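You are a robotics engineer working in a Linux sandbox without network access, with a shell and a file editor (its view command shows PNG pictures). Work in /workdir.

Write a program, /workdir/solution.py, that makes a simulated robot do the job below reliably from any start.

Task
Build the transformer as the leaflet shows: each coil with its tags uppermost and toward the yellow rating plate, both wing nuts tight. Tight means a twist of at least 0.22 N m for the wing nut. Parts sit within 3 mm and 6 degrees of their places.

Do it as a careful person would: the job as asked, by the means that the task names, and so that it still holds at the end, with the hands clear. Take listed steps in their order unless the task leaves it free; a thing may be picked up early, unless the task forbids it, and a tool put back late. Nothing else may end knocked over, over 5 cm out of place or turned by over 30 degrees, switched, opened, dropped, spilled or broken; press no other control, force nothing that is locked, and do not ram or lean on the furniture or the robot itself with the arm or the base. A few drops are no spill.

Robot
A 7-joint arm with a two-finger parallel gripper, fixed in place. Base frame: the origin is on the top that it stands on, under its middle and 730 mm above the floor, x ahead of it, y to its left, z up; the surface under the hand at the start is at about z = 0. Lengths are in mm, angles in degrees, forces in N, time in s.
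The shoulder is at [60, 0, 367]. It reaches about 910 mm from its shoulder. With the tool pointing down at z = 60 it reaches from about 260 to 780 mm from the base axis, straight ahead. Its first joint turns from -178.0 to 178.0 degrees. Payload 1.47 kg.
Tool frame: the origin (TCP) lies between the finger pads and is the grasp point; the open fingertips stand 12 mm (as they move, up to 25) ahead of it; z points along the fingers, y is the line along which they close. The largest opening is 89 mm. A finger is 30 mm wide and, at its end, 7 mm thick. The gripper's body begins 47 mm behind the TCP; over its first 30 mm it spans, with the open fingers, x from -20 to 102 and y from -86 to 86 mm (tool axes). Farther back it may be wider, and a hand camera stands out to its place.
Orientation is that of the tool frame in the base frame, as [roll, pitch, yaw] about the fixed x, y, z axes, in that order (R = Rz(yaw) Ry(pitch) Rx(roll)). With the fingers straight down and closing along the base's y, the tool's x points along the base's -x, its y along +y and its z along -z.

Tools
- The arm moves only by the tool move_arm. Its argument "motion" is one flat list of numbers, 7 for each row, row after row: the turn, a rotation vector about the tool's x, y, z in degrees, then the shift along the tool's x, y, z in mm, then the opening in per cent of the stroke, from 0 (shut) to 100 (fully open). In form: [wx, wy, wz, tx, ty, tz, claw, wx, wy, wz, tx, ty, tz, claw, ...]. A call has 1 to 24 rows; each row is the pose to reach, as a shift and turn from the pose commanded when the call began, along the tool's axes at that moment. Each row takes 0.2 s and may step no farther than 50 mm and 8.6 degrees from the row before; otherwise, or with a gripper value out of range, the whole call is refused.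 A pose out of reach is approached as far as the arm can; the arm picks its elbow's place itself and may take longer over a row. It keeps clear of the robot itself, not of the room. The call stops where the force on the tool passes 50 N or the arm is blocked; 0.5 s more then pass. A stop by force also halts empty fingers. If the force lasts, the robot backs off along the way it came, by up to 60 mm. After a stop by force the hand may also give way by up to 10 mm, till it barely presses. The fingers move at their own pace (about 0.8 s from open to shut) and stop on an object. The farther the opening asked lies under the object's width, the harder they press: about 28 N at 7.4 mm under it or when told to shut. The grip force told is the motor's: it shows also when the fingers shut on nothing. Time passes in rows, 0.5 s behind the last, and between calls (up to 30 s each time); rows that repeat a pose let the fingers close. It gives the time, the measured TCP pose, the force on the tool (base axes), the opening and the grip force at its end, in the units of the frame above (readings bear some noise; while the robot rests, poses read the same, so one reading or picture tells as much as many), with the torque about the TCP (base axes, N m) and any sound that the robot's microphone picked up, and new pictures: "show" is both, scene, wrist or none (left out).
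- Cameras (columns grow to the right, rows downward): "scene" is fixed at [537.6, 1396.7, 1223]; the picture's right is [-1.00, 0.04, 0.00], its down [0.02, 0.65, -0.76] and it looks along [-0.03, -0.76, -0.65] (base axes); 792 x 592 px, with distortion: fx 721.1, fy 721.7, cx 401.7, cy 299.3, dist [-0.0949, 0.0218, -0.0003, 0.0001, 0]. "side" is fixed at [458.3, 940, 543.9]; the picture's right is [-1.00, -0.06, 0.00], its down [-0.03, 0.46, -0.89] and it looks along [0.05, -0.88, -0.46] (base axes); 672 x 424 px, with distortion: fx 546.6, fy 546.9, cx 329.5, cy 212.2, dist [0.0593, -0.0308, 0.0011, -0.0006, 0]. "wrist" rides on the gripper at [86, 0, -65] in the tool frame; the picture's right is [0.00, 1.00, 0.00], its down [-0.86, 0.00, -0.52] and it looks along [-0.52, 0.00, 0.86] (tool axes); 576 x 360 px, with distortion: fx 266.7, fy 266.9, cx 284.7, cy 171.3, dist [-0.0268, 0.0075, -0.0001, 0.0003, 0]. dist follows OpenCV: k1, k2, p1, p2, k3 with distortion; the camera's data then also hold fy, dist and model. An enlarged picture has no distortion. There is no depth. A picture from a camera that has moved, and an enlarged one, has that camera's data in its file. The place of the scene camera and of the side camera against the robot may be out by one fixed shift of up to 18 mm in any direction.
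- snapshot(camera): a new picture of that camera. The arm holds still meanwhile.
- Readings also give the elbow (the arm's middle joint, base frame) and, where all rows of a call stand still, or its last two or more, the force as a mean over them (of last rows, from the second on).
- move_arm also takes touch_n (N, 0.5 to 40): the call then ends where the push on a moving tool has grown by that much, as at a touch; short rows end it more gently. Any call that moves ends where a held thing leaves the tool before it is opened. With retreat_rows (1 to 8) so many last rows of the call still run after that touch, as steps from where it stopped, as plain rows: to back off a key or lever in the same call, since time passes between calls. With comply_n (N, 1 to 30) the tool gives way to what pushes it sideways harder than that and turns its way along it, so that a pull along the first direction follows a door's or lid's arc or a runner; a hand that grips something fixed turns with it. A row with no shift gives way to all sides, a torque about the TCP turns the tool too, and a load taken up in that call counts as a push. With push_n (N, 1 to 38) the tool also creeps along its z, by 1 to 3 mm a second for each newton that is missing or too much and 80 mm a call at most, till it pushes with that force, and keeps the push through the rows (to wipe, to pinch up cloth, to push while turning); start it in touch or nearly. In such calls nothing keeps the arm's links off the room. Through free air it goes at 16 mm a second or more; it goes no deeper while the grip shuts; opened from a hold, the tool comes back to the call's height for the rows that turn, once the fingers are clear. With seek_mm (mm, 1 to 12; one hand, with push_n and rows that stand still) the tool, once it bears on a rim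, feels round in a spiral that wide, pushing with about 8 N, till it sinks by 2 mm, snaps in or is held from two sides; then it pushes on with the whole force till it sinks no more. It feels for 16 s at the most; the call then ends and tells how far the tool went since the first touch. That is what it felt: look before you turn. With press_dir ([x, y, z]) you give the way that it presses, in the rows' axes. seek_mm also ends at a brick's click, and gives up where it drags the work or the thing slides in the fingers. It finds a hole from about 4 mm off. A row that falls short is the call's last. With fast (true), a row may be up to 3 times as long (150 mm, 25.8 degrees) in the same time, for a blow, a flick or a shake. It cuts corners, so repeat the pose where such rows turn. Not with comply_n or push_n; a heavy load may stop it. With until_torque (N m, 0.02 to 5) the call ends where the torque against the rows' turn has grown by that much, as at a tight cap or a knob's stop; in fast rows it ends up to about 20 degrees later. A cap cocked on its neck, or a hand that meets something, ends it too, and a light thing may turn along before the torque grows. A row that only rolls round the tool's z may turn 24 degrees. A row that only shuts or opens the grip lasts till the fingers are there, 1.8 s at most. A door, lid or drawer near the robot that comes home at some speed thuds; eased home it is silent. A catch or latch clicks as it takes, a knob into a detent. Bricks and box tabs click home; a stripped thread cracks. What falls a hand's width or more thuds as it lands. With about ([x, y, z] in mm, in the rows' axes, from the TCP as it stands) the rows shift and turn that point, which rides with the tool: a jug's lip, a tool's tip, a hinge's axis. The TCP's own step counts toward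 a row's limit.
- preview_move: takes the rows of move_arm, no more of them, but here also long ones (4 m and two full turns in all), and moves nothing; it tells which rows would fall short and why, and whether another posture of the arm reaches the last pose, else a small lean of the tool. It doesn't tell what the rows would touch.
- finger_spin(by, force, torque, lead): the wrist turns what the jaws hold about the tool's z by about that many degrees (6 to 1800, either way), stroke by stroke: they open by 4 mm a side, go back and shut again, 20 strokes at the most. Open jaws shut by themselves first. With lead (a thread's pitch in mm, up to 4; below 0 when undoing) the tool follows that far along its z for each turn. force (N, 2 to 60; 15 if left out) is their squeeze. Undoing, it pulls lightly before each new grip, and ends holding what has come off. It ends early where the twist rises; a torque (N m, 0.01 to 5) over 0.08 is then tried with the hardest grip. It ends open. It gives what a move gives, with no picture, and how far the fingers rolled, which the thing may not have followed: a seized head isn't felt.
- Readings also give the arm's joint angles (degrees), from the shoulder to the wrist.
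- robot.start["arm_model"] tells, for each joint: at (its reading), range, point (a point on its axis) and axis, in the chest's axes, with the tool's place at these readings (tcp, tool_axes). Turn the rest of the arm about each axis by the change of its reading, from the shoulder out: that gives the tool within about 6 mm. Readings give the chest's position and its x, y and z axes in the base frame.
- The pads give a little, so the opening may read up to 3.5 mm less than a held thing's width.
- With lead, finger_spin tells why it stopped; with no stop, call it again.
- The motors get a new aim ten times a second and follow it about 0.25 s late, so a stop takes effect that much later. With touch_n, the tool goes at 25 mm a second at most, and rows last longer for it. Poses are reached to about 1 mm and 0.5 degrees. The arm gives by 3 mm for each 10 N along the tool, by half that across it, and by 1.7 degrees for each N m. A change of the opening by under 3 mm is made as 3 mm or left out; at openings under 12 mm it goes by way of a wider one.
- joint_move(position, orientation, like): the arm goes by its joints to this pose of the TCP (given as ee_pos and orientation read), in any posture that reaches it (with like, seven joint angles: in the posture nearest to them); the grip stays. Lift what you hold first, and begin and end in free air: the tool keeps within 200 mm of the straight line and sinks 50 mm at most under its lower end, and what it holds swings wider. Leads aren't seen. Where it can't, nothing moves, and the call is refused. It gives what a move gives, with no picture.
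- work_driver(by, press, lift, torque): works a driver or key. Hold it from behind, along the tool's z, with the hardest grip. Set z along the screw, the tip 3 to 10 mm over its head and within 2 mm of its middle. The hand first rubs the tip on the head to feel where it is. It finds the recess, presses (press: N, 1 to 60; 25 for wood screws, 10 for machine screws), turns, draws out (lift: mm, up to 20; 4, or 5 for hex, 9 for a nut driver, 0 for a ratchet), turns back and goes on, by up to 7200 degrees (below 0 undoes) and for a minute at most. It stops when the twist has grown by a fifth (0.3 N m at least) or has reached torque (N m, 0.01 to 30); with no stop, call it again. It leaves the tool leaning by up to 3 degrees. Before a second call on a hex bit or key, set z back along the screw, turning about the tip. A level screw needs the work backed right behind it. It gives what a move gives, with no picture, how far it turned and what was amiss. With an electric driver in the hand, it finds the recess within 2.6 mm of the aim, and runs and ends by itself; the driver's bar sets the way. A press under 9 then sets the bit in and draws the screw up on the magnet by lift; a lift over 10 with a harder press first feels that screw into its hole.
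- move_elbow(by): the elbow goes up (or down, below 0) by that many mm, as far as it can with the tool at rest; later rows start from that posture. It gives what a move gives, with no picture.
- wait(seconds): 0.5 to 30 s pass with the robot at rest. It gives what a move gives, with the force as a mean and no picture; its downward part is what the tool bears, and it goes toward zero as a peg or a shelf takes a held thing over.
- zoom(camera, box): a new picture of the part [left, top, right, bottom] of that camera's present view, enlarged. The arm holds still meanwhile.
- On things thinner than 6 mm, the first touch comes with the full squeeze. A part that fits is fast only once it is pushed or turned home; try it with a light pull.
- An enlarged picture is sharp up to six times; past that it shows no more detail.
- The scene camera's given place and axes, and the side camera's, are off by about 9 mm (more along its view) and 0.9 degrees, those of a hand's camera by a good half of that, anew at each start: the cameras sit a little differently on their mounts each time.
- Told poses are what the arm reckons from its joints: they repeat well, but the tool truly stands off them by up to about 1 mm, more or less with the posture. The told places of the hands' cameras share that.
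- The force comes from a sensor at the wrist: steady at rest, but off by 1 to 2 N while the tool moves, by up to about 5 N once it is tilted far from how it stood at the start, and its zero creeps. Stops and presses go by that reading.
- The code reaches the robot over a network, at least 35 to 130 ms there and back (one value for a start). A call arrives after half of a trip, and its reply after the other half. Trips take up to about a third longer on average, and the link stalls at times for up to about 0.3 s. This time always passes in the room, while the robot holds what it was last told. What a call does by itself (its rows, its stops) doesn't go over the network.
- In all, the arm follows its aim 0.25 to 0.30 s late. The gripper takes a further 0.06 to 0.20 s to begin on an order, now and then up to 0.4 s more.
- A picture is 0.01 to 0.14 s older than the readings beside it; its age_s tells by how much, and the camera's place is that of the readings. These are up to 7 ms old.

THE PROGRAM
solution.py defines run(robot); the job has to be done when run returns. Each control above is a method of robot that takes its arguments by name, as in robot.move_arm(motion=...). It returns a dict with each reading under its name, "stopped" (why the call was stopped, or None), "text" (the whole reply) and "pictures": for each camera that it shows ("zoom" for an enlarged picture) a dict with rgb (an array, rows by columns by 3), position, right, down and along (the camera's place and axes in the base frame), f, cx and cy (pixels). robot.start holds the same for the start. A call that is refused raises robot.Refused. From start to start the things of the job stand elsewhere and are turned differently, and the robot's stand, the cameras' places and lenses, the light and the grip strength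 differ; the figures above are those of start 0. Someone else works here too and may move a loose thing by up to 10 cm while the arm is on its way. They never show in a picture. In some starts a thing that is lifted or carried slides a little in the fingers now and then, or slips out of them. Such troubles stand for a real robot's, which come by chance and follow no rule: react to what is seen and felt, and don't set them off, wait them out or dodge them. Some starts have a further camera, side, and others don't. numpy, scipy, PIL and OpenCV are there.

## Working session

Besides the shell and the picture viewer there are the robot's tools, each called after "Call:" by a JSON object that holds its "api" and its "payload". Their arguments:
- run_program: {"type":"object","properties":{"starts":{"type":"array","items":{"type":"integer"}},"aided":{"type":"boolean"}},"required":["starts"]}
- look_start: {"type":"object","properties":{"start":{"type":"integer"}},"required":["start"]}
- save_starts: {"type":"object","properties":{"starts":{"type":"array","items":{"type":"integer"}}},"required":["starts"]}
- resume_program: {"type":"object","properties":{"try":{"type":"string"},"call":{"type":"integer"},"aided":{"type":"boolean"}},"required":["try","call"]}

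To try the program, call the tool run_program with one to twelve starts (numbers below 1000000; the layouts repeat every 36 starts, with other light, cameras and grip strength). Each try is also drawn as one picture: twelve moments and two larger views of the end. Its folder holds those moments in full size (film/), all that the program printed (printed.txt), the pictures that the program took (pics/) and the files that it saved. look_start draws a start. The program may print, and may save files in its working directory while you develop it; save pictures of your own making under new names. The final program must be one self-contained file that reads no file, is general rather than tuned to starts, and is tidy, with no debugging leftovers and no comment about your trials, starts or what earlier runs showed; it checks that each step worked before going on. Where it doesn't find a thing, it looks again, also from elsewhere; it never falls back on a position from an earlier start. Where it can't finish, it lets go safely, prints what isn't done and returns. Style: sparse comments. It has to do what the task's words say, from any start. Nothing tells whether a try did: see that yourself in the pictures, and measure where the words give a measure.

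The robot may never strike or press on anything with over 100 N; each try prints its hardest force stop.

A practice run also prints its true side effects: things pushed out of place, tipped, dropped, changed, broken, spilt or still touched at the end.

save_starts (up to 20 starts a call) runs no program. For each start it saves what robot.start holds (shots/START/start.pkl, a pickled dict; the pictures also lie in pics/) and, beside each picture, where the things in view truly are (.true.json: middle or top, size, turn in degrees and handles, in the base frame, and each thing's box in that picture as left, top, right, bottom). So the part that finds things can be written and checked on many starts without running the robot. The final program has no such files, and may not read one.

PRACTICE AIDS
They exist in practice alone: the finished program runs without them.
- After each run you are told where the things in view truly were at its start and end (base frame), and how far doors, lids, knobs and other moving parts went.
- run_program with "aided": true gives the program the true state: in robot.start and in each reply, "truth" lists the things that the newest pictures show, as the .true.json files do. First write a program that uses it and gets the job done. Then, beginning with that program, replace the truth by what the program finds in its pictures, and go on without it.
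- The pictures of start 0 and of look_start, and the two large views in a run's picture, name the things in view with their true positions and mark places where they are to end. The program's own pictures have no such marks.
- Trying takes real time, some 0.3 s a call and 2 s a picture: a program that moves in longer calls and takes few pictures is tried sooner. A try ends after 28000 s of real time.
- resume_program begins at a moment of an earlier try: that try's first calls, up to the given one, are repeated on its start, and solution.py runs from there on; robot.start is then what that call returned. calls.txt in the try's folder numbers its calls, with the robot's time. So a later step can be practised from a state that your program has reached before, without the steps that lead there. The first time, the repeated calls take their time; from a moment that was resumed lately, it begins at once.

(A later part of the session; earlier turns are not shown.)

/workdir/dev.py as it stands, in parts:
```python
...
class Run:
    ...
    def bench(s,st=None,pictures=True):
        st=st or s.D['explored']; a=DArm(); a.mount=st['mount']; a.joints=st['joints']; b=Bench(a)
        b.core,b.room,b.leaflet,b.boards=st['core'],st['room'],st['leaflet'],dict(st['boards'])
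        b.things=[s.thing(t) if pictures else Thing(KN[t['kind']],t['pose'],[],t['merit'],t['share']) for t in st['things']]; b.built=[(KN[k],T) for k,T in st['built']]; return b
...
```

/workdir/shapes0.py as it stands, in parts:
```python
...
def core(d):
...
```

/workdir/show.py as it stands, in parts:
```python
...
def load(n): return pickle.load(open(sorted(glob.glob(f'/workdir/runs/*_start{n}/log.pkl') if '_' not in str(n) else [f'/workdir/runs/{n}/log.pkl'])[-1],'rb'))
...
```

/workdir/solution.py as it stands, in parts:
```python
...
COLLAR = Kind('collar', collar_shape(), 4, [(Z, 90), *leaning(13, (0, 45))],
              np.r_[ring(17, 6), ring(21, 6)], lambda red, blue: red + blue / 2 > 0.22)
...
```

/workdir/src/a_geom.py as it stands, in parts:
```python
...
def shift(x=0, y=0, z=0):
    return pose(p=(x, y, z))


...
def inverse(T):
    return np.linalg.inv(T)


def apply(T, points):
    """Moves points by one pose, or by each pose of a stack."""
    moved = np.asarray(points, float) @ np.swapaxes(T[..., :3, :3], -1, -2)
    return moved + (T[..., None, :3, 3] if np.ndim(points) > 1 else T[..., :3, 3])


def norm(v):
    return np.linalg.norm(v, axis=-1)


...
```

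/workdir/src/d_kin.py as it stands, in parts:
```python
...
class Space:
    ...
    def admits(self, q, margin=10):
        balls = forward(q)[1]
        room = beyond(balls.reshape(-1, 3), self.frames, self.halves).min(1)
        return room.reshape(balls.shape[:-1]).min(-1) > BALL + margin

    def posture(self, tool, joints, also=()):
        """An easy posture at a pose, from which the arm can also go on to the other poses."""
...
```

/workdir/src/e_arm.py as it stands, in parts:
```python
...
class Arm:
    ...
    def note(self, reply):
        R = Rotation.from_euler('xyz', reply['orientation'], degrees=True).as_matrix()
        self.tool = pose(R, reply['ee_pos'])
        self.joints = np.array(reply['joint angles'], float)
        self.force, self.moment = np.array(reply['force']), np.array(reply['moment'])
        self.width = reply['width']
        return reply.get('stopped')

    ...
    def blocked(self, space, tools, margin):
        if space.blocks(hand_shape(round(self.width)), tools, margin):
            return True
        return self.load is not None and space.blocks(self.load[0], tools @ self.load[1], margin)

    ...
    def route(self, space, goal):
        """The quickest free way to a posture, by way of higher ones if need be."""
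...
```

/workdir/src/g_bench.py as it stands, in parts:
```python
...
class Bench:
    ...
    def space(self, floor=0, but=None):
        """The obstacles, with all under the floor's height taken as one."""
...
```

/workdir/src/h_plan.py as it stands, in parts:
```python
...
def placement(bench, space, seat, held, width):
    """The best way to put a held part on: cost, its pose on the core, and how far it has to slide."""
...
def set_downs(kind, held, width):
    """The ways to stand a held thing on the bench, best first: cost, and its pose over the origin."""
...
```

```bash
cd /workdir && cat src/i_job.py dev_tail.py build.sh dev.py lib.py /tmp/t11.py /tmp/t12.py
```

```text
# ---------------------------------------------------------------- the job

TIGHT = 0.32


def roll_rows(degrees, step, lead=0):
    """Rows that turn about the tool's axis and follow a thread with this lead."""
    n = int(np.ceil(abs(degrees) / step))
    return np.outer(np.arange(1, n + 1) / n, (0, 0, degrees, 0, 0, lead * degrees / 360))


class Job:
    def __init__(self, robot):
        self.arm = Arm(robot)
        self.bench = Bench(self.arm)
        self.kind = self.pinch = None
        self.last_place = self.arm.tool[:3, 3]

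    @property
    def held(self):
        return self.arm.load[1]

    def holding(self):
        if self.arm.load is not None and self.arm.width < self.pinch.width * 0.6 - 0.5:
            self.arm.load, self.last_place = None, self.arm.tool[:3, 3]
        return self.arm.load is not None

    def rise(self, height=LIFT):
        return self.arm.glide(shift(z=height) @ self.arm.tool, 12)

    def lower(self, goal, touch=6, step=5):
        """Goes down to a pose unless something is in the way; gives how far it fell short."""
        self.arm.glide(goal, step, touch_n=touch)
        return self.arm.tool[2, 3] - goal[2, 3]

    def choose(self, seat):
        """The next thing to take for a seat, and its grip; it may be one that is in the way."""
        bench = self.bench
        if not any(thing.kind is seat.kind for thing in bench.things):
            bench.search(seat.kind, self.last_place)
        wanted = [thing for thing in bench.things if thing.kind is seat.kind]
        if not wanted:
            raise GiveUp(f'no {seat.kind.name} was found')
        beside = [thing for thing in bench.things if thing not in wanted
                  and any(norm(thing.middle - other.middle) < 110 for other in wanted)]
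        for things, goal in ((wanted, seat), (beside, None)):
            plans = [(thing, goal, best_grip(bench, thing, goal)) for thing in things]
            plans = [plan for plan in plans if plan[2] is not None]
            if plans:
                return min(plans, key=lambda plan: plan[2].cost if goal else
                           min(norm(plan[0].middle - other.middle) for other in wanted))
        bench.things = [thing for thing in bench.things if thing not in wanted]
        self.last_place = wanted[0].middle
        raise Trouble(f'no way to take the {seat.kind.name}')

    def approach(self, thing, seat, grip):
        """Comes over a thing and looks again, till thing and grip agree."""
        arm, bench = self.arm, self.bench
        for _ in range(4):
            self.last_place = thing.middle
            if not bench.go(grip.raised(LIFT), [grip.tool]):
                bench.inspect(thing) if arm.tool[2, 3] < 0 else bench.things.remove(thing)
                raise Trouble('no way to the part')
            arm.jaws(grip.opening)
            seen = bench.inspect(thing)
            if seen is None or seen.kind is not thing.kind:
                raise Trouble('the part is not where it was')
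            bench.review(0, seen.middle, 130)
            if seen not in bench.things:
                raise Trouble('the part is not where it was')
            thing, grip = seen, best_grip(bench, seen, seat)
            if grip is None:
                raise Trouble('no room for the fingers')
            distance, turned = gap(arm.tool, grip.raised(LIFT))
            if distance < 15 and turned < 18 and nearest(grip.tool, arm.joints) is not None:
                if abs(grip.opening - arm.opening) > 2:
                    arm.jaws(grip.opening)
                arm.glide(grip.raised(LIFT))
                return thing, grip
        raise Trouble('the part looks different each time')

    def take(self, thing, grip):
        arm, bench, kind = self.arm, self.bench, thing.kind
        if self.lower(grip.tool) > 3:
            arm.glide(grip.raised(LIFT))
            bench.review(6, thing.middle, 130)
            raise Trouble('something is in the way of the fingers')
        views = [*thing.pictures[-1:], bench.zoom(*thing.body)]
        seen = assess(kind, thing.pose, views, bench.bodies(thing), bench.hover)
        off = apply(seen.pose, grip.pinch.height * Z) - apply(thing.pose, grip.pinch.height * Z)
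        if norm(off) > 4 or judge(*seen.body, views[-1], bench.bodies(thing))[1] < 0.4:
            thing.pictures = []
            arm.glide(grip.raised(LIFT))
            raise Trouble('the part has moved')
        for _ in range(3):
            miss = (grip.tool[:3, 3] + off - arm.tool[:3, 3]) * (1, 1, 0)
            if abs(miss @ arm.tool[:3, 0]) < (0.4 if kind is NUT else 2) and norm(miss) < 2:
                break
            arm.glide(shift(*0.7 * miss) @ arm.tool)
        held = grip.pinch.held(arm.tool, squared(seen))
        arm.jaws(0)
        thing.pictures = []
        if not -4.5 < arm.width - grip.pinch.width < 5 or arm.width < 2:
            arm.jaws(grip.opening)
            arm.glide(grip.raised(LIFT))
            raise Trouble('the fingers did not close on the part')
        bench.things.remove(thing)
        self.kind, self.pinch, arm.load = kind, grip.pinch, (kind.shape, held)
        self.rise()
        self.measure_hold()

    def measure_hold(self):
        """Finds how the part lies between the fingers now."""
        arm, shape = self.arm, self.kind.shape
        if not self.holding():
            raise Trouble('the part slipped out')
        picture, centre = self.bench.zoom(shape, arm.tool @ self.held), apply(self.held, self.pinch.height * Z)
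        loose = 2 if self.pinch.flat else 10
        slack = (1.5, 0.3, 1.5) if self.kind is NUT else (4, 0.5, 4)
        found = []
        for tilt, x, z in itertools.product((0, -14, 14), (0, -5, 5), (0, 5, -5, 10)):
            T = arm.tool @ nudged(self.held, centre, np.r_[0, np.radians(tilt), 0, x, 0, z])
            T = fit(shape, T, [picture], (loose, 8, loose, *slack), (), (3, 3, 2, 1.5, 1, 0.7), arm.tool[:3, :3])[0]
            found.append((*judge(shape, T, picture), T))
            if found[0][1] > SURE:
                break
        _, share, T = max(found, key=lambda way: way[0])
        if share > 0.45:
            arm.load = (shape, inverse(arm.tool) @ T)
        return share > 0.45

    def carry(self, tool, also):
        if not self.bench.go(tool, [also]):
            self.arm.jaws(0)
            raise Trouble('no way with the part' if self.holding() else 'the part slipped out')

    def let_go(self):
        self.arm.jaws(self.pinch.width + 7)
        self.arm.load = None

    def set_down(self):
        """Stands the held thing on the open bench."""
        arm, bench, kind = self.arm, self.bench, self.kind
        for _ in range(3):
            held, place = self.held, free_place(bench, kind, self.held, self.pinch.width)
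            if place is None:
                break
            self.carry(shift(z=LIFT) @ place @ inverse(held), place @ inverse(held))
            self.measure_hold()
            distance, turned = gap(held, self.held)
            if distance > 2.5 or turned > 5:
                continue
            goal = place @ inverse(self.held)
            arm.glide(shift(z=15) @ goal, 12)
            self.lower(goal, 3, 1.5)
            T = arm.tool @ self.held
            self.let_go()
            self.rise()
            self.last_place = T[:3, 3]
            bench.things.append(Thing(kind, T))
            bench.inspect(bench.things[-1])
            return
        raise Trouble('no place to put the part down')

    def aim(self, seat, part, height):
        """Measures part and core, and gives the tool's pose with the part at this height."""
        arm, bench = self.arm, self.bench
        if not self.measure_hold():
            raise Trouble('the part is not seen between the fingers')
        if not bench.follow_core([(self.kind.shape, arm.tool @ self.held)]):
            raise Trouble('the core is not where it was')
        return bench.core @ shift(z=height - seat.z) @ part @ inverse(self.held)

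    def put_on(self, seat):
        """Threads the held part on the core; tells whether its hold allows that."""
        arm, bench = self.arm, self.bench
        for _ in range(6):
            way = placement(bench, bench.space(), seat, self.held, self.pinch.width)
            if way is None:
                return False
            _, part, slide = way
            seated = bench.core @ part @ inverse(self.held)
            over = shift(z=OVER_CORE - seat.z) @ seated
            if max(gap(arm.tool, over)) > 10:
                self.carry(over, shift(z=slide) @ seated)
            held, goal = self.held, self.aim(seat, part, OVER_CORE)
            if max(gap(held, self.held)) > 2 or max(gap(arm.tool, goal)) > 6:
                continue
            arm.glide(goal)
            if seat.rim < STUD_TOP and self.lower(shift(z=seat.rim + 4 - OVER_CORE) @ goal) > 3:
                arm.glide(goal)
                continue
            goal = self.aim(seat, part, seat.rim + 3)
            for share in (1, 0.6, 0.6):
                miss = goal[:3, 3] - arm.tool[:3, 3]
                if norm(miss[:2]) > 0.5 or norm(miss) > 2 or gap(arm.tool, goal)[1] > 0.7:
                    arm.glide(shift(*(share - 1) * miss) @ goal)
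            if self.start_nut() if seat.kind is NUT else self.slide_on(seat, slide):
                return True
            self.rise(OVER_CORE - (arm.tool @ self.held)[2, 3])
        return False

    def slide_on(self, seat, slide):
        arm = self.arm
        start, height = arm.tool, apply(arm.tool @ self.held, seat.kind.shape.vertices)[:, 2].min()
        if self.lower(shift(z=seat.rim - 5 - height) @ start, 12, 1) > 2:
            return False
        short = self.lower(shift(z=seat.z + slide + 0.5 - height) @ start, 12, 4)
        return self.holding() and slide + short < seat.slack + 4

    def start_nut(self):
        """Sets the nut on the stud and turns it till its thread holds against a light pull."""
        arm = self.arm
        rest = arm.force
        self.lower(shift(z=-7) @ arm.tool, 3, 0.5)
        turning = min(140 - arm.joints[6], 270)
        arm.rows(np.zeros((3, 6)), push_n=5)
        arm.rows(roll_rows(turning, 15), push_n=5, until_torque=0.2)
        arm.rows(np.outer((1, 2, 3, 4, 5, 5, 5), (0, 0, 0, 0, 0, -0.7)))
        caught = (arm.force - rest)[2] < -2.5
        if caught:
            self.relax(rest)
        return caught and self.holding()

    def relax(self, rest):
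        """Gives way to the force on the tool."""
        give = self.arm.tool[:3, :3].T @ (self.arm.force - rest) * (0.12, 0.12, 0.28)
        self.arm.rows([np.r_[0, 0, 0, give]] * 3)

    def tighten(self):
        """Runs the nut down, half a turn at a time, and tightens it."""
        arm = self.arm
        arm.load = None
        for _ in range(18):
            arm.jaws(49)
            arm.rows(roll_rows(-180, 22.5))
            rest, slack = arm.force, arm.moment[2]
            arm.jaws(0)
            if not 2 < arm.width < 7:
                raise Trouble('the fingers missed the wings')
            stopped = arm.rows(roll_rows(180, 15, 1), until_torque=0.1)
            for _ in range(12 if stopped else 0):
                arm.rows(np.zeros((2, 6)))
                if arm.moment[2] - slack > TIGHT:
                    arm.rows(roll_rows(-2, 2))
                    return
                arm.rows(roll_rows(2, 1, 1))
            self.relax(rest)
        raise Trouble('the nut does not get tight')

    def check_seated(self, seat):
        bench = self.bench
        others = bench.bodies()
        starts = [bench.core @ seat.pose @ turn(2, yaw) for yaw in (range(0, 180, 15) if seat.kind is NUT else [0])]
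        picture = bench.zoom(seat.kind.shape, starts[0])
        fits = [fit(seat.kind.shape, T, [picture], (3, 3, 8, 1, 1, 2), others)[0] for T in starts]
        T = max(fits, key=lambda T: judge(seat.kind.shape, T, picture, others)[0])
        self.seen = (inverse(bench.core @ seat.pose) @ T, judge(seat.kind.shape, T, picture, others))
        bench.built.append((seat.kind, inverse(bench.core) @ T if seat.kind is NUT else seat.pose))

    def install(self, seat):
        for _ in range(10):
            try:
                thing, goal, grip = self.choose(seat)
                self.take(*self.approach(thing, goal, grip))
                if goal is None or not self.put_on(seat):
                    self.set_down()
                    continue
                if seat.kind is NUT:
                    self.tighten()
                self.let_go()
                self.rise(OVER_CORE + 20 - self.arm.tool[2, 3] + fingertip(self.arm.width))
                self.check_seated(seat)
                return
            except Trouble:
                self.recover()
        raise GiveUp(f'the {seat.kind.name} would not go on')

    def recover(self):
        if self.holding():
            self.set_down()


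def run(robot):
    job = Job(robot)
    job.arm.unwind()
    job.bench.explore()
    for seat in SEATS:
        job.install(seat)


# ======================= development logging
import pickle, time, traceback
np.set_printoptions(precision=1, suppress=True, linewidth=170)
DEV = dict(calls=[], events=[], truth={}, pics=[])
_file = open('debug.txt', 'w')
def say(*a):
    print(f"[{len(DEV['calls'])} {DEV.get('t',0):.0f}s]", *a, file=_file, flush=True)
class _Robot:
    def __init__(s, r): s.r = r; s.start = r.start; s.Refused = r.Refused
    def __getattr__(s, name):
        f = getattr(s.r, name)
        def call(**k):
            try: rep = f(**k)
            except s.Refused as e:
                say('REFUSED', name, str(e)[:200]); raise
            DEV['t'] = rep.get('time_s', DEV.get('t', 0))
            DEV['calls'].append((name, k, {a: b for a, b in rep.items() if a != 'pictures'}))
            if rep.get('stopped') or 'sound' in rep or 'heard' in rep.get('text', ''): say('  stop:', name, str(rep.get('stopped'))[:70], rep.get('sound', ''), np.array(rep.get('force', ())))
            return rep
        return call
LAST = [None]
_pinit = Picture.__init__
def _init(self, data, arm):
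    _pinit(self, data, arm); self.index = len(DEV['pics']); LAST[0] = self
    DEV['pics'].append(dict(call=len(DEV['calls']), tool=arm.tool, width=arm.width, joints=arm.joints, mount=arm.mount, f=data['f'], cx=data['cx'], cy=data['cy'],
                            png=cv2.imencode('.png', data['rgb'])[1]))
Picture.__init__ = _init
def show(t):
    if t is None: return 'None'
    up = t.pose[2, :3]
    return f"{t.kind.name} {t.middle} tilt {angle(t.pose[:3,2],Z):.0f} yaw {heading(t.pose[:3,0]):.0f} m{t.merit:.0f} s{t.share:.2f} p{[p.index for p in t.pictures]}"
def pack(t): return None if t is None else dict(kind=t.kind.name, pose=t.pose, merit=t.merit, share=t.share, pics=[p.index for p in t.pictures])
_add = Bench.add
def add(self, thing):
    r = _add(self, thing); say('add' if r else 'rej', show(thing)); DEV['events'].append(('add' if r else 'rej', pack(thing), len(DEV['pics']) - 1)); return r
Bench.add = add
def traced(cls, name, before=None, after=None):
    f = getattr(cls, name)
    def g(self, *a, **k):
        if before: say(name, before(self, *a, **k))
        try: r = f(self, *a, **k)
        except Trouble as e:
            say(name, 'TROUBLE', e); raise
        if after: say(name, '->', after(self, r, *a, **k))
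        return r
    setattr(cls, name, g)
def state(b): return dict(core=b.core, room=b.room, leaflet=b.leaflet, boards=dict(b.boards), things=[pack(t) for t in b.things], built=[(k.name, s) for k, s in b.built], mount=b.arm.mount, joints=b.arm.joints)
def _explored(b, r):
    DEV['explored'] = state(b)
    print(f"explored t={DEV['t']:.0f} pics={len(DEV['pics'])} things={len(b.things)} boards={len(b.boards)} leaflet={b.leaflet is not None}")
    return '\n   '.join(['', *map(show, b.things)])
traced(Bench, 'spot_core', after=lambda b, r: show(r))
traced(Bench, 'find_core', after=lambda b, r: (b.core[:3, 3], heading(b.core[:3, 0]), (inverse(CAMERA) @ b.arm.mount)[:3, 3]))
traced(Bench, 'fixture', after=lambda b, r, s, P, p: (p.index, None if r is None else ((inverse(b.room) @ r)[:3, 3], heading((inverse(b.room) @ r)[:3, 0]), judge(s, r, p, [o for o in b.bodies() if o[0] is not s]))))
traced(Bench, 'look_at', after=lambda b, r, *a: (r, a))
traced(Bench, 'review', before=lambda b, *a, **k: len(DEV['pics']))
traced(Bench, 'explore', after=_explored)
def G(g): return None if g is None else f"cost {g.cost:.0f} axis {g.pinch.axis} lean {lean(g.tool):.0f} tcp {g.tool[:3,3]} open {g.opening}"
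def H(j): return None if j.arm.load is None else f"held {j.held[:3,3]} rot {rotvec(j.held[:3,:3] @ np.round(j.held[:3,:3]).T) if abs(np.linalg.det(np.round(j.held[:3,:3]))-1)<.1 else j.held[2,:3]} w {j.arm.width}"
def _st(j, *a): DEV['events'].append(('state', state(j.bench), len(DEV['calls']))); return ''
traced(Job, 'install', before=lambda j, s: f"======== {s.kind.name} {s.x} {s.z}" + _st(j))
traced(Job, 'choose', after=lambda j, r, s: f"{show(r[0])} {G(r[2])}")
traced(Job, 'approach', after=lambda j, r, *a: G(r[1]))
traced(Job, 'take', after=lambda j, r, *a: H(j))
_mh = Job.measure_hold
def mh(j):
    before = j.held if j.arm.load is not None else None
    r = _mh(j); p = LAST[0]
    DEV['events'].append(('held', dict(kind=j.kind.name, before=before, after=j.held), p.index))
    say('hold', r, H(j), 'moved', np.array(gap(before, j.held)), f's{judge(j.kind.shape, j.arm.tool @ j.held, p)[1]:.2f} p{p.index}'); return r
Job.measure_hold = mh
_fc = Bench.follow_core
def fc(b, held=()):
    before = b.core; r = _fc(b, held); p = LAST[0]; DEV['events'].append(('core', b.core, p.index))
    say('core', r, b.core[:3, 3], f"{heading(b.core[:3,0]):.1f} d {b.core[:3,3]-before[:3,3]} s{judge(CORE.shape, b.core, p, [*held, *b.stack()])[1]:.2f} p{p.index}"); return r
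Bench.follow_core = fc
traced(Job, 'lower', after=lambda j, r, *a: f"short {r:.1f} z {j.arm.tool[2,3]:.1f} F {j.arm.force}")
traced(Job, 'slide_on', before=lambda j, s, slide: f"slide {slide} lean {lean(j.arm.tool):.0f} off {(inverse(j.bench.core) @ j.arm.tool @ j.held)[:3,3] - (s.x,0,0)}", after=lambda j, r, *a: r)
traced(Job, 'start_nut', before=lambda j: f"off {(inverse(j.bench.core) @ j.arm.tool @ j.held)[:3,3]} J7 {j.arm.joints[6]}", after=lambda j, r: (r, j.arm.tool[:3, 3], j.arm.force))
traced(Job, 'relax', before=lambda j, rest: f"z {j.arm.tool[:3,3]} F {j.arm.force - rest} M {j.arm.moment[2]} J7 {j.arm.joints[6]} w {j.arm.width}")
traced(Job, 'tighten', after=lambda j, r: (j.arm.tool[:3, 3], [c[2]['moment'][2] for c in DEV['calls'][-8:]]))
traced(Job, 'put_on', after=lambda j, r, s: r)
traced(Job, 'set_down', after=lambda j, r: j.last_place)
traced(Job, 'check_seated', after=lambda j, r, s: f"{j.seen[0][:3,3]} {rotvec(j.seen[0][:3,:3])} m{j.seen[1][0]:.0f} s{j.seen[1][1]:.2f} p{LAST[0].index}")
traced(Bench, 'search', before=lambda b, k, near: (k.name, near))
#MORE
_run = run
def run(robot):
    t0 = time.time()
    try: _run(_Robot(robot))
    except Exception:
        say(traceback.format_exc()); print(traceback.format_exc()[-600:])
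    finally:
        print(f"t={DEV.get('t',0):.0f} real={time.time()-t0:.0f} cpu={time.process_time():.0f} calls={len(DEV['calls'])}")
        pickle.dump(DEV, open('dev.pkl', 'wb'))
#!/bin/sh
cd /workdir
if [ "$1" = final ]; then cat src/*.py > solution.py; else cat src/*.py dev_tail.py $1 > solution.py; fi
python -c "import ast;ast.parse(open('/workdir/solution.py').read())"
from lib import *
import glob
KN={k.name:k for k in (*KINDS,CORE)}
class Run:
    def __init__(s,tag):
        s.dir=sorted(glob.glob(f'/workdir/runs/{tag}' if '_' in str(tag) else f'/workdir/runs/*_start{tag}'))[-1]
        s.D=pickle.load(open(s.dir+'/dev.pkl','rb')); s.cache={}
    def pic(s,i,mount=None):
        d=s.D['pics'][i]; a=DArm(); a.tool,a.width,a.joints=d['tool'],d['width'],d['joints']; a.mount=s.D.get('explored',d)['mount'] if mount is None else mount
        p=Picture(dict(rgb=cv2.imdecode(d['png'],1),f=d['f'],cx=d['cx'],cy=d['cy']),a); p.index=i%len(s.D['pics']); return p
    def thing(s,t): return Thing(KN[t['kind']],t['pose'],[s.pic(i) for i in t['pics']],t['merit'],t['share'])
    def bench(s,st=None,pictures=True):
        st=st or s.D['explored']; a=DArm(); a.mount=st['mount']; a.joints=st['joints']; b=Bench(a)
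        b.core,b.room,b.leaflet,b.boards=st['core'],st['room'],st['leaflet'],dict(st['boards'])
        b.things=[s.thing(t) if pictures else Thing(KN[t['kind']],t['pose'],[],t['merit'],t['share']) for t in st['things']]; b.built=[(KN[k],T) for k,T in st['built']]; return b
def show(t):
    if t is None: return 'None'
    return f"{t.kind.name} {t.middle.round(1)} tilt {angle(t.pose[:3,2],Z):.0f} yaw {heading(t.pose[:3,0]):.0f} m{t.merit:.0f} s{t.share:.2f}"
def crop(pic,thing,k=1,text=''):
    return overlay(pic,[thing.body],k,text)
import glob,pickle,sys,types,time
m=types.ModuleType('sol'); sys.modules['sol']=m
for f in sorted(glob.glob('/workdir/src/*.py')): exec(compile(open(f).read(),f,'exec'),m.__dict__)
globals().update({k:v for k,v in m.__dict__.items() if k[0]!='_'}); SOL=m
from mont import mont
from show import load
np.set_printoptions(precision=2,suppress=True,linewidth=180)
class DArm:
    def __init__(s): s.mount=CAMERA
def pics(log,arm=None):
    arm=arm or DArm(); out=[]
    for l in log:
        arm.tool,arm.width,arm.joints=l['tool'],l['width'],l['joints']; p=Picture(l['pic'],arm); p.tag=l['tag']; p.tool=l['tool']; out.append(p)
    return out,arm
def overlay(pic,items,k=1,text='',others=()):
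    im=cv2.resize(pic.rgb[...,::-1],None,fx=k,fy=k,interpolation=cv2.INTER_CUBIC)
    for shape,T in items:
        P,U,N,S=(v[0] for v in pic.outline(shape,T[None])); S&=pic.uncovered(P[None],others)[0]
        for u in U[S]: cv2.circle(im,tuple(int(x) for x in np.round(((u+0.5)*k-0.5)*8)),8,(255,0,255),-1,cv2.LINE_AA,3)
    cv2.putText(im,text,(4,16),0,0.55,(0,0,0),3); cv2.putText(im,text,(4,16),0,0.55,(255,255,255),1)
    return im
import sys; sys.path.insert(0,'/workdir')
from dev import *
for tag in sys.argv[1:]:
  r=Run(tag); b=r.bench(pictures=False); b.arm.tool=forward(b.arm.joints)[0]
  for seat in SEATS:
    t0=time.time(); plans=[(t,best_grip(b,t,seat)) for t in b.things if t.kind is seat.kind]; plans=[p for p in plans if p[1]]
    if not plans: print(tag,seat.kind.name,'NO PLAN'); b.built.append((seat.kind,seat.pose)); continue
    t,g=min(plans,key=lambda p:p[1].cost); b.things.remove(t); held=g.pinch.held(g.tool,squared(t)); pl=placement(b,b.space(),seat,held,g.pinch.width)
    if pl: info=f'slide {pl[2]} lean {lean(pl[1]@inverse(held)):.0f}'
    else:
        P=free_place(b,t.kind,held,g.pinch.width); info=f'stage up {P[2,:3]} lean {lean(P@inverse(held)):.0f}' if P is not None else 'NO PLACE'
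    print(f'{seat.kind.name[:6]} r{norm((t.middle-SHOULDER)[:2]):.0f} tilt {angle(t.pose[:3,2],Z):.0f} cost {g.cost:.0f} ax {g.pinch.axis.argmax()} lean {lean(g.tool):.0f} at {apply(held,g.pinch.height*Z)} open {g.opening} | {info} | {time.time()-t0:.1f}s')
    b.built.append((seat.kind,seat.pose))
import sys; sys.path.insert(0,'/workdir')
from dev import *
from collections import Counter
def why(b,thing,verbose=6):
    kind,T=thing.kind,squared(thing); e=b.hover(kind.shape,T); T=shift(z=-e*(abs(e)<3))@T
    space,itself=b.space(but=thing),Space([(kind.shape,T,1)]); C=Counter()
    parts={'table':Space([(slab(0),SAME,.7)]),'stand':Space([(STAND,SAME,6)]),'boards':Space([(BOARDS[s],B,.7) for s,B in b.boards.items()]),'things':Space([(*t.body,2) for t in b.things if t is not thing]+[(CORE.shape,b.core,1.5),(LEAFLET,b.leaflet,8)]),'itself':itself}
    for g in all_grips(kind,T,b.arm.tool):
        way=np.array([g.raised(h) for h in (0,8,20,35,LIFT)]); ext=2*np.abs(apply(inverse(g.tool)@T,kind.shape.vertices)[:,1]).max()
        bad=[n for n,s in parts.items() if s.blocks(hand_shape(round(ext)+7),way) or n!='itself' and s.blocks(finger_shape(round(g.pinch.width)),g.tool)]
        if not bad:
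            q=solutions(g.tool); bad=['ik'] if not len(q) else ['arm'] if not space.admits(q).any() else ['also'] if space.posture(way[-1],b.arm.joints,[g.tool]) is None else ['ok']
        C[(g.pinch.axis.argmax(),*bad)]+=1
    print(show(thing),f'hover {e:.1f}',C.most_common(12))
if __name__=='__main__':
  r=Run('012_start31'); b=r.bench(pictures=False); b.arm.tool=forward(b.arm.joints)[0]
  for t in b.things:
    if t.kind is NUT or t.kind is COLLAR and t.middle[0]<200: why(b,t)
```

```bash
cd /workdir && head -c 5000 tab.txt; echo; cat tab.py; nproc; free -g; ls runs | tail -30
```

```text
== start 0 [461.4, -33.4, 277.1] ['scene', 'wrist', 'side'] 16
   clamp strap [222.0, -205.0, 20.0] r=302 [112.0, 30.0, 5.0] -43.0 0 [17.0, 22.0] 
   coil board [626.0, 223.0, 10.0] r=664 [260.0, 220.0, 20.0] -135.0 0 [0.0, 20.0] 
   green coil [295.0, -150.0, 21.0] r=330 [50.0, 61.0, 24.0] -133.0 0 [9.0, 33.0] 
   green coil [617.0, 178.0, 21.0] r=642 [50.0, 61.0, 24.0] -144.0 0 [9.0, 33.0] 
   laminated yoke [735.0, 151.0, 16.0] r=750 [97.0, 25.0, 24.0] 48.0 21 [0.0, 31.0] 
   transformer core [445.0, 50.0, 70.0] r=447 [160.0, 110.0, 141.0] -135.0 0 [0.0, 141.0] 
   transformer leaflet [565.0, -187.0, 133.0] r=595 [420.0, 193.0, 265.0] -132.0 0 [0.0, 265.0] 
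   wing nut [193.0, -265.0, 11.0] r=327 [38.0, 15.0, 21.0] -160.0 0 [0.0, 21.0] 
   wing nut [787.0, 295.0, 8.0] r=840 [38.0, 15.0, 21.0] 141.0 90 [0.0, 15.0] 
   yellow coil [377.0, -113.0, 24.0] r=393 [50.0, 61.0, 30.0] -167.0 0 [9.0, 39.0] 
   yellow coil [685.0, 393.0, 19.0] r=789 [50.0, 61.0, 30.0] -172.0 8 [-1.0, 40.0] 
   yoke board [252.0, -116.0, 10.0] r=277 [260.0, 220.0, 20.0] -133.0 0 [0.0, 20.0] 
== start 1 [379.9, 94.7, 371.3] ['scene', 'wrist', 'side'] 15
   clamp strap [298.0, -131.0, 20.0] r=325 [112.0, 30.0, 5.0] -6.0 0 [17.0, 22.0] 
   green coil [321.0, -43.0, 21.0] r=323 [50.0, 61.0, 24.0] -96.0 0 [9.0, 33.0] 
   green coil [390.0, 678.0, 12.0] r=782 [50.0, 61.0, 24.0] 120.0 0 [0.0, 24.0] 
   laminated yoke [202.0, 640.0, 19.0] r=671 [97.0, 25.0, 24.0] -37.0 10 [0.0, 37.0] 
   transformer core [280.0, 250.0, 70.0] r=375 [160.0, 110.0, 141.0] -90.0 0 [0.0, 141.0] 
   transformer leaflet [563.0, 365.0, 133.0] r=670 [420.0, 193.0, 265.0] -88.0 0 [0.0, 265.0] 
   wing nut [390.0, -48.0, 7.0] r=392 [38.0, 15.0, 21.0] -137.0 88 [-6.0, 21.0] 
   wing nut [408.0, 558.0, 8.0] r=691 [38.0, 15.0, 21.0] 92.0 90 [0.0, 15.0] 
   yellow coil [351.0, 24.0, 24.0] r=351 [50.0, 61.0, 30.0] 83.0 0 [9.0, 39.0] 
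   yellow coil [385.0, 480.0, 24.0] r=615 [50.0, 61.0, 30.0] -174.0 0 [9.0, 39.0] 
   yoke board [267.0, -43.0, 10.0] r=270 [260.0, 220.0, 20.0] -96.0 0 [0.0, 20.0] 
== start 2 [453.5, 91.9, 268.2] ['scene', 'wrist', 'side'] 14
   clamp strap [99.0, -361.0, 20.0] r=374 [112.0, 30.0, 5.0] -45.0 0 [17.0, 22.0] 
   coil board [484.0, 81.0, 10.0] r=490 [260.0, 220.0, 20.0] -135.0 0 [0.0, 20.0] 
   green coil [173.0, -307.0, 21.0] r=352 [50.0, 61.0, 24.0] -135.0 0 [9.0, 33.0] 
   green coil [567.0, 200.0, 19.0] r=601 [50.0, 61.0, 24.0] -29.0 11 [0.0, 38.0] 
   laminated yoke [643.0, 97.0, 21.0] r=650 [97.0, 25.0, 24.0] 25.0 0 [9.0, 33.0] 
   transformer core [304.0, -92.0, 70.0] r=317 [160.0, 110.0, 141.0] -135.0 0 [0.0, 141.0] 
   wing nut [98.0, -446.0, 8.0] r=456 [38.0, 15.0, 21.0] 150.0 90 [0.0, 15.0] 
   wing nut [487.0, 139.0, 17.0] r=506 [38.0, 15.0, 21.0] 122.0 90 [9.0, 24.0] 
   yellow coil [278.0, -301.0, 21.0] r=409 [50.0, 61.0, 30.0] -127.0 11 [0.0, 43.0] 
   yellow coil [572.0, -18.0, 20.0] r=572 [50.0, 61.0, 30.0] 97.0 10 [-1.0, 42.0] 
== start 3 [134.3, -403.8, 274.1] ['scene', 'wrist', 'side'] 15
   clamp strap [99.0, -361.0, 20.0] r=374 [112.0, 30.0, 5.0] -45.0 0 [17.0, 22.0] 
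   green coil [173.0, -307.0, 21.0] r=352 [50.0, 61.0, 24.0] -135.0 0 [9.0, 33.0] 
   green coil [595.0, 75.0, 21.0] r=599 [50.0, 61.0, 24.0] 58.0 0 [9.0, 33.0] 
   laminated yoke [578.0, 196.0, 21.0] r=610 [97.0, 25.0, 24.0] 59.0 0 [9.0, 33.0] 
   transformer core [304.0, -92.0, 70.0] r=317 [160.0, 110.0, 141.0] -135.0 0 [0.0, 141.0] 
   transformer leaflet [387.0, -365.0, 133.0] r=531 [420.0, 193.0, 265.0] -141.0 0 [0.0, 265.0] 
   wing nut [25.0, -286.0, 20.0] r=287 [38.0, 15.0, 21.0] -135.0 0 [9.0, 30.0] 
   wing nut [393.0, 151.0, 8.0] r=421 [38.0, 15.0, 21.0] -59.0 86 [-6.0, 22.0] 
   yellow coil [39.0, -437.0, 15.0] r=438 [50.0, 61.0, 30.0] 27.0 0 [0.0, 30.0] 
   yellow coil [500.0, 29.0, 24.0] r=500 [50.0, 61.0, 30.0] -91.0 0 [9.0, 39.0] 
   yoke board [131.0, -272.0, 10.0] r=301 [260.0, 220.0, 20.0] -135.0 0 [0.0, 20.0] 
== start 4 [311.2, -216.4, 340.7] ['scene', 'wrist', 'side'] 15
   clamp strap [109.0, -312.0, 20.0] r=330 [112.0, 30.0, 5.0] -46.0 0 [17.0, 22.0] 
   green coil [184.0, -260.0, 21.0] r=318 [50.0, 61.0, 24.0] -136.0 0 [9.0, 33.0] 
   green coil [669.0, 227.0, 12.0] r=706 [50.0, 61.0, 24.0] 149.0 0 [0.0, 24.0] 
   laminated yoke [685.0, 103.0, 18.0] r=692 [97.0, 25.0, 24.0] -104.0 10 [0.0, 36.0] 
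   transformer core [339.0, -57.0, 70.0] r=343 [160.0, 110.0, 141.0] -135.0 0 [0.0, 141.0] 
   transformer leaflet [536.0, -285.0, 133.0] r=607 [420.0, 193.0, 265.0] -136.0 0 [0.0, 265.0] 
   wing nut [67.0, -389.0, 8.0] r=394 [38.0, 15.0, 21.0] -72.0 90 [0.0, 15.0] 
   wing nut [533.0, 295.0, 8.0] r=609 [38.0, 15.0, 21.0] -7.0 90 [0.0, 15.0] 
   yellow coil [241.0, -205.0, 24.0] r=316 [50.0, 61.0, 30.0] -136.0 0 [9.0, 39.0] 
   yellow coil [545.0, -30.0, 22.0] r=545 [50.0, 61.0, 30.0] 1.0 13 [-2.0, 45.0] 
   yoke board [142.0, -224.0, 10.0] r=265 [260.0, 220.0, 20.0] -136.0 0 [0.0, 20.0] 
== start 5 [462.5, 22.8, 275.6] ['scene', 'wrist', 'si
import json,glob,pickle,numpy as np
for s in range(36):
    T={}
    for c in ('scene','side','wrist'):
        try: t=json.load(open(f'shots/{s}/pics/000_{c}.true.json'))
        except Exception as e: continue
        for th in t['things']:
            T[(th['name'],tuple(th['centre']))]=th
    d=pickle.load(open(f'shots/{s}/start.pkl','rb'))
    print('== start',s,d['ee_pos'],list(d['pictures'].keys()),len(T))
    for k in sorted(T):
        th=T[k]
        if th['name'] in('fibre collar',) and th['tilt']==0 and th['centre'][2]==19: continue
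        print('  ',th['name'],th['centre'],'r=%d'%np.hypot(*th['centre'][:2]),th['size'],th['yaw'],th['tilt'],th['foot_top_z'],{a:b for a,b in th.items() if a not in('name','centre','size','yaw','tilt','foot_top_z','box')} or '')
2
               total        used        free      shared  buff/cache   available
Mem:               3           0           3           0           0           3
Swap:              0           0           0
002_start1
004_start0
005_start0
006_start0
007_start0
008_start0
009_start0
010_start0
010_start31
011_start12
011_start30
011_start31
012_start0
012_start31
```

```bash
cd /workdir && ./build.sh && python tab.py | awk '/== start/{print} /wing nut/{print}' | cut -c1-110 | awk '/== start/{printf "\n%s %s:",$2,$3; next}{printf " nut %s tilt %s;",$6,$11}' | head -40
```

```text
start 0: nut r=327 tilt 0; nut r=840 tilt 90;
start 1: nut r=392 tilt 88; nut r=691 tilt 90;
start 2: nut r=456 tilt 90; nut r=506 tilt 90;
start 3: nut r=287 tilt 0; nut r=421 tilt 86;
start 4: nut r=394 tilt 90; nut r=609 tilt 90;
start 5: nut r=449 tilt 83; nut r=541 tilt 90;
start 6: nut r=372 tilt 90; nut r=613 tilt 90;
start 7: nut r=408 tilt 82; nut r=705 tilt 117;
start 8: nut r=316 tilt 90; nut r=508 tilt 90;
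start 9: nut r=357 tilt 90; nut r=523 tilt 90;
start 10: nut r=306 tilt 90; nut r=653 tilt 90;
start 11: nut r=226 tilt 0; nut r=681 tilt 90;
start 12: nut r=284 tilt 90; nut r=656 tilt 91;
start 13: nut r=427 tilt 82; nut r=724 tilt 90;
start 14: nut r=356 tilt 90; nut r=565 tilt 90;
start 15: nut r=291 tilt 90; nut r=708 tilt 90;
start 16: nut r=382 tilt 90; nut r=761 tilt 90;
start 17: nut r=550 tilt 90; nut r=329 tilt 117;
start 18: nut r=316 tilt 90; nut r=796 tilt 73;
start 19: nut r=314 tilt 90; nut r=643 tilt 117;
start 20: nut r=404 tilt 85; nut r=484 tilt 90;
start 21: nut r=377 tilt 84; nut r=627 tilt 117;
start 22: nut r=351 tilt 90; nut r=644 tilt 90;
start 23: nut r=345 tilt 90; nut r=538 tilt 90;
start 24: nut r=335 tilt 90; nut r=700 tilt 90;
start 25: nut r=404 tilt 117; nut r=403 tilt 86;
start 26: nut r=437 tilt 90; nut r=551 tilt 90;
start 27: nut r=328 tilt 90; nut r=640 tilt 88;
start 28: nut r=230 tilt 75; nut r=644 tilt 90;
start 29: nut r=340 tilt 90; nut r=483 tilt 90;
start 30: nut r=217 tilt 0; nut r=466 tilt 90;
start 31: nut r=173 tilt 0; nut r=546 tilt 90;
start 32: nut r=620 tilt 90; nut r=396 tilt 90;
start 33: nut r=405 tilt 90; nut r=672 tilt 90;
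start 34: nut r=330 tilt 90; nut r=651 tilt 90;
start 35: nut r=388 tilt 89; nut r=804 tilt 90;
```

Call:
{"api": "run_program", "payload": {"starts": [3], "aided": true}}

```text
start 3: the program ran to its end; ended at 102 s after 57 calls; force stops 0; side effects: tr collar is still touched; picture: runs/013_start3/film.png
truly, at the start (base frame, mm): fibre collar middle [420.0, 61.0, 19.0], turned -127.0 degrees; fibre collar middle [469.0, 124.0, 19.0], turned -127.0 degrees; yellow coil middle [500.0, 29.0, 24.0], turned -91.0 degrees; green coil middle [595.0, 75.0, 21.0], turned 58.0 degrees; fibre collar middle [159.0, -180.0, 19.0], turned -135.0 degrees; fibre collar middle [103.0, -237.0, 19.0], turned -135.0 degrees; yellow coil middle [39.0, -437.0, 15.0], turned 27.0 degrees; green coil middle [173.0, -307.0, 21.0], turned -135.0 degrees; laminated yoke middle [578.0, 196.0, 21.0], turned 59.0 degrees; clamp strap middle [99.0, -361.0, 20.0], turned -45.0 degrees; wing nut middle [393.0, 151.0, 8.0], turned -59.0 degrees; wing nut middle [25.0, -286.0, 20.0], turned -135.0 degrees; yoke board middle [131.0, -272.0, 10.0], turned -135.0 degrees; transformer leaflet middle [387.0, -365.0, 133.0], turned -141.0 degrees; transformer core middle [304.0, -92.0, 70.0], turned -135.0 degrees
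truly, at the end (base frame, mm): fibre collar middle [420.0, 61.0, 19.0], turned -127.0 degrees; fibre collar middle [469.0, 124.0, 19.0], turned -127.0 degrees; yellow coil middle [500.0, 29.0, 24.0], turned -91.0 degrees; green coil middle [595.0, 75.0, 21.0], turned 58.0 degrees; fibre collar middle [159.0, -180.0, 74.0], turned -136.0 degrees; fibre collar middle [103.0, -237.0, 19.0], turned -135.0 degrees; yellow coil middle [39.0, -437.0, 15.0], turned 27.0 degrees; green coil middle [173.0, -307.0, 21.0], turned -135.0 degrees; laminated yoke middle [578.0, 196.0, 21.0], turned 59.0 degrees; clamp strap middle [99.0, -361.0, 20.0], turned -45.0 degrees; wing nut middle [393.0, 151.0, 8.0], turned -59.0 degrees; wing nut middle [25.0, -286.0, 20.0], turned -135.0 degrees; yoke board middle [131.0, -272.0, 10.0], turned -135.0 degrees; transformer core middle [304.0, -92.0, 70.0], turned -135.0 degrees; transformer leaflet middle [387.0, -365.0, 133.0], turned -141.0 degrees
explored t=68 pics=32 things=12 boards=2 leaflet=True
^^^^^^^
  File "solution.py", line 1781, in run
    job.install(seat)
    ~~~~~~~~~~~^^^^^^
  File "solution.py", line 1824, in g
    try: r = f(self, *a, **k)
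             ~^^^^^^^^^^^^^^^
  File "solution.py", line 1768, in install
    self.recover()
    ~~~~~~~~~~~~^^
  File "solution.py", line 1773, in recover
    self.set_down()
    ~~~~~~~~~~~~~^^
  File "solution.py", line 1824, in g
    try: r = f(self, *a, **k)
             ~^^^^^^^^^^^^^^^
  File "solution.py", line 1655, in set_down
    raise Trouble('no place to put the part down')
<run_path>.Trouble: no place to put the part down

t=102 real=178 cpu=57 calls=57
```

```bash
cd /workdir && sed -n '/explore ->/,$p' runs/013_start3/debug.txt | cut -c1-200 | head -80
```

```text
[46 68s] explore -> 
   yellow coil [501.1  29.   26.3] tilt 5 yaw -91 m174 s0.74 p[8]
   green coil [596.5  75.1  21.1] tilt 0 yaw 57 m242 s0.75 p[9]
   collar [469.7 123.8  19.6] tilt 1 yaw 53 m155 s0.81 p[11]
   collar [421.2  60.3  19.6] tilt 2 yaw 53 m149 s0.83 p[12]
   wing nut [393.7 150.5   8.2] tilt 86 yaw -60 m55 s0.65 p[13]
   yoke [578.5 195.9  21. ] tilt 0 yaw 59 m170 s0.75 p[15]
   yellow coil [  39.  -438.    16.1] tilt 1 yaw 27 m303 s0.83 p[18, 26]
   green coil [ 172.6 -308.1   21.6] tilt 2 yaw -135 m184 s0.83 p[19, 27]
   collar [ 101.7 -238.    19.1] tilt 0 yaw 45 m108 s0.68 p[20, 28]
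   wing nut [  24.1 -287.7   20.1] tilt 1 yaw 44 m76 s0.74 p[21, 29]
   collar [ 158.3 -181.4   19.2] tilt 0 yaw 45 m110 s0.67 p[22, 30]
   strap [  98.7 -361.8   20.1] tilt 1 yaw 135 m187 s0.91 p[24, 31]
[46 68s] install ======== collar -36 34
[46 68s] choose -> collar [ 158.3 -181.4   19.2] tilt 0 yaw 45 m110 s0.67 p[22, 30] cost 11 axis [1. 0. 0.] lean 0 tcp [ 158.3 -181.4   36.1] open 62
[49 91s] add collar [ 159.  -180.9   19.3] tilt 0 yaw -135 m168 s0.84 p[22, 30, 32]
[49 91s] review 33
[51 94s] approach -> cost 11 axis [1. 0. 0.] lean 0 tcp [ 159.  -180.9   36.2] open 62
[52 97s] lower -> short -0.5 z 35.7 F [ 0.1 -0.1  0.1]
[56 101s] hold True held [ 0.1  0.3 19.5] rot [-0.4  0.4 -0.2] w 48.0 moved [0.7 0.4] s0.78 p35
[56 101s] take -> held [ 0.1  0.3 19.5] rot [-0.4  0.4 -0.2] w 48.0
[57 102s] put_on TROUBLE no way with the part
[57 102s] set_down TROUBLE no place to put the part down
[57 102s] install TROUBLE no place to put the part down
[57 102s] Traceback (most recent call last):
  File "solution.py", line 1758, in install
    if goal is None or not self.put_on(seat):
                           ~~~~~~~~~~~^^^^^^
  File "solution.py", line 1824, in g
    try: r = f(self, *a, **k)
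             ~^^^^^^^^^^^^^^^
  File "solution.py", line 1677, in put_on
    self.carry(over, shift(z=slide) @ seated)
    ~~~~~~~~~~^^^^^^^^^^^^^^^^^^^^^^^^^^^^^^^
  File "solution.py", line 1627, in carry
    raise Trouble('no way with the part' if self.holding() else 'the part slipped out')
<run_path>.Trouble: no way with the part

During handling of the above exception, another exception occurred:

Traceback (most recent call last):
  File "solution.py", line 1873, in run
    try: _run(_Robot(robot))
         ~~~~^^^^^^^^^^^^^^^
  File "solution.py", line 1781, in run
    job.install(seat)
    ~~~~~~~~~~~^^^^^^
  File "solution.py", line 1824, in g
    try: r = f(self, *a, **k)
             ~^^^^^^^^^^^^^^^
  File "solution.py", line 1768, in install
    self.recover()
    ~~~~~~~~~~~~^^
  File "solution.py", line 1773, in recover
    self.set_down()
    ~~~~~~~~~~~~~^^
  File "solution.py", line 1824, in g
    try: r = f(self, *a, **k)
             ~^^^^^^^^^^^^^^^
  File "solution.py", line 1655, in set_down
    raise Trouble('no place to put the part down')
<run_path>.Trouble: no place to put the part down
```

```bash
cd /workdir && cat >> dev.py <<'EOF'
def at(r,call=None,kind=None):
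    """bench+arm as of a call number (1-based count of calls done)"""
    D=r.D; call=call or len(D['calls'])
    st=[e for e in D['events'] if e[0]=='state' and e[2]<=call][-1][1]; b=r.bench(st,pictures=False)
    rep=[c[2] for c in D['calls'][:call] if 'ee_pos' in c[2]][-1]
    a=Arm.__new__(Arm); a.mount=st['mount']; a.opening=0; a.load=None; a.note(rep); b.arm=a
    if kind:
        h=[e for e in D['events'] if e[0]=='held' and D['pics'][e[2]]['call']<=call][-1]; a.load=(kind.shape,h[1]['after'])
        m=apply(a.tool@a.load[1],kind.shape.middle); b.things.remove(min((t for t in b.things if t.kind is kind),key=lambda t:norm((t.middle-m)[:2])))
    return b,a
EOF
cat > /tmp/a.py <<'EOF'
import sys; sys.path.insert(0,'/workdir')
from dev import *
r=Run('013_start3'); b,a=at(r,None,COLLAR); seat=SEATS[0]; held=a.load[1]
print(a.tool,a.joints)
way=placement(b,b.space(),seat,held,47.6); print(way)
_,part,slide=way; seated=b.core@part@inverse(held); over=shift(z=OVER_CORE-seat.z)@seated
sp=b.space(45)
print(a.blocked(sp,over,0), sp.posture(over,a.joints,[shift(z=slide)@seated]), a.blocked(sp,a.tool,0), sp.admits(a.joints))
g=sp.posture(over,a.joints,[shift(z=slide)@seated])
print(a.route(sp,g))
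print(set_downs(COLLAR,held,47.6))
for c in r.D['calls'][-4:]: print(c[0],c[1] if c[0]!='zoom' else '',c[2]['text'][:300])
EOF
python /tmp/a.py
```

```text
[[   0.7    -0.71   -0.    158.9 ]
 [  -0.71   -0.7     0.   -180.8 ]
 [  -0.01   -0.     -1.     90.7 ]
 [   0.      0.      0.      1.  ]] [-101.6   15.5   52.7  155.5  140.5  -19.6 -146.6]
(np.float64(11.286389019790077), array([[  0.,  -1.,   0., -36.],
       [  1.,   0.,   0.,   0.],
       [  0.,   0.,   1.,  34.],
       [  0.,   0.,   0.,   1.]]), np.int64(46))
False [-17.23 -20.13   3.94 165.95   2.07  34.79 -60.  ] False True
None
[]
move_arm {'motion': [0.0, 0.0, 0.0, 0.0, 0.0, 0.0, 0.0, 0.0, 0.0, 0.0, 0.0, 0.0, 0.0, 0.0]} time_s: 99.0
ee_pos: [158.9, -180.8, 36.0]
orientation: [-180.0, 0.4, -45.4]
force: [0.1, -0.1, 0.3]
mean force: [0.01, -0.05, 0.29]
moment: [0.02, 0.0, 0.0]
width: 48.0
grasp_force: 27.8
joint angles: [-55.1, 21.5, 9.9, 156.5, 127.2, -4.5, -127.6]
elbow: [155.9, -121.8, 621.0]
joints allow a turn a
move_arm {'motion': [-7.36605616313026e-18, -3.1717162485117523e-18, -6.549195531080643e-16, -0.07679386327758948, 3.552713678800501e-16, -10.999731937759337, 0.0, -1.473211232626052e-17, -6.3434324970235046e-18, -1.3098391062161286e-15, -0.15358772655517897, 7.105427357601002e-16, -21.999463875518675, 0.0, -2.2098168489390778e-17, -9.515148745535257e-18, -1.9647586593241926e-15, -0.23038158983276844, 1.0658141036401502e-15, -32.99919581327801, 0.0, -2.946422465252104e-17, -1.2686864994047009e-17, -2.6196782124322573e-15, -0.30717545311035793, 1.4210854715202005e-15, -43.99892775103735, 0.0, -3.68302808156513e-17, -1.585858124255876e-17, -3.2745977655403212e-15, -0.3839693163879474, 1.7763568394002505e-15, -54.998659688796685, 0.0]} time_s: 100.6
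ee_pos: [158.8, -180.9, 90.9]
orientation: [179.9, 0.4, -45.4]
force: [0.0, 0.0, -0.3]
moment: [0.01, -0.01, 0.0]
width: 48.0
grasp_force: 27.4
joint angles: [-101.8, 15.5, 52.8, 155.5, 140.5, -19.7, -146.7]
elbow: [78.9, -114.9, 640.9]
joints allow a turn about the tool's z of: [360.0
zoom  2.75 times; it has an f, cx and cy of its own
move_arm {'motion': [0.0, 0.0, 0.0, 0.0, 0.0, 0.0, 0.0, 0.0, 0.0, 0.0, 0.0, 0.0, 0.0, 0.0]} time_s: 102.3
ee_pos: [158.9, -180.8, 90.7]
orientation: [-180.0, 0.4, -45.4]
force: [-0.2, 0.1, -0.4]
mean force: [-0.12, 0.02, -0.35]
moment: [0.0, -0.03, 0.0]
width: 48.0
grasp_force: 27.9
joint angles: [-101.6, 15.5, 52.7, 155.5, 140.5, -19.6, -146.6]
elbow: [78.9, -114.9, 640.9]
joints allow a 
```

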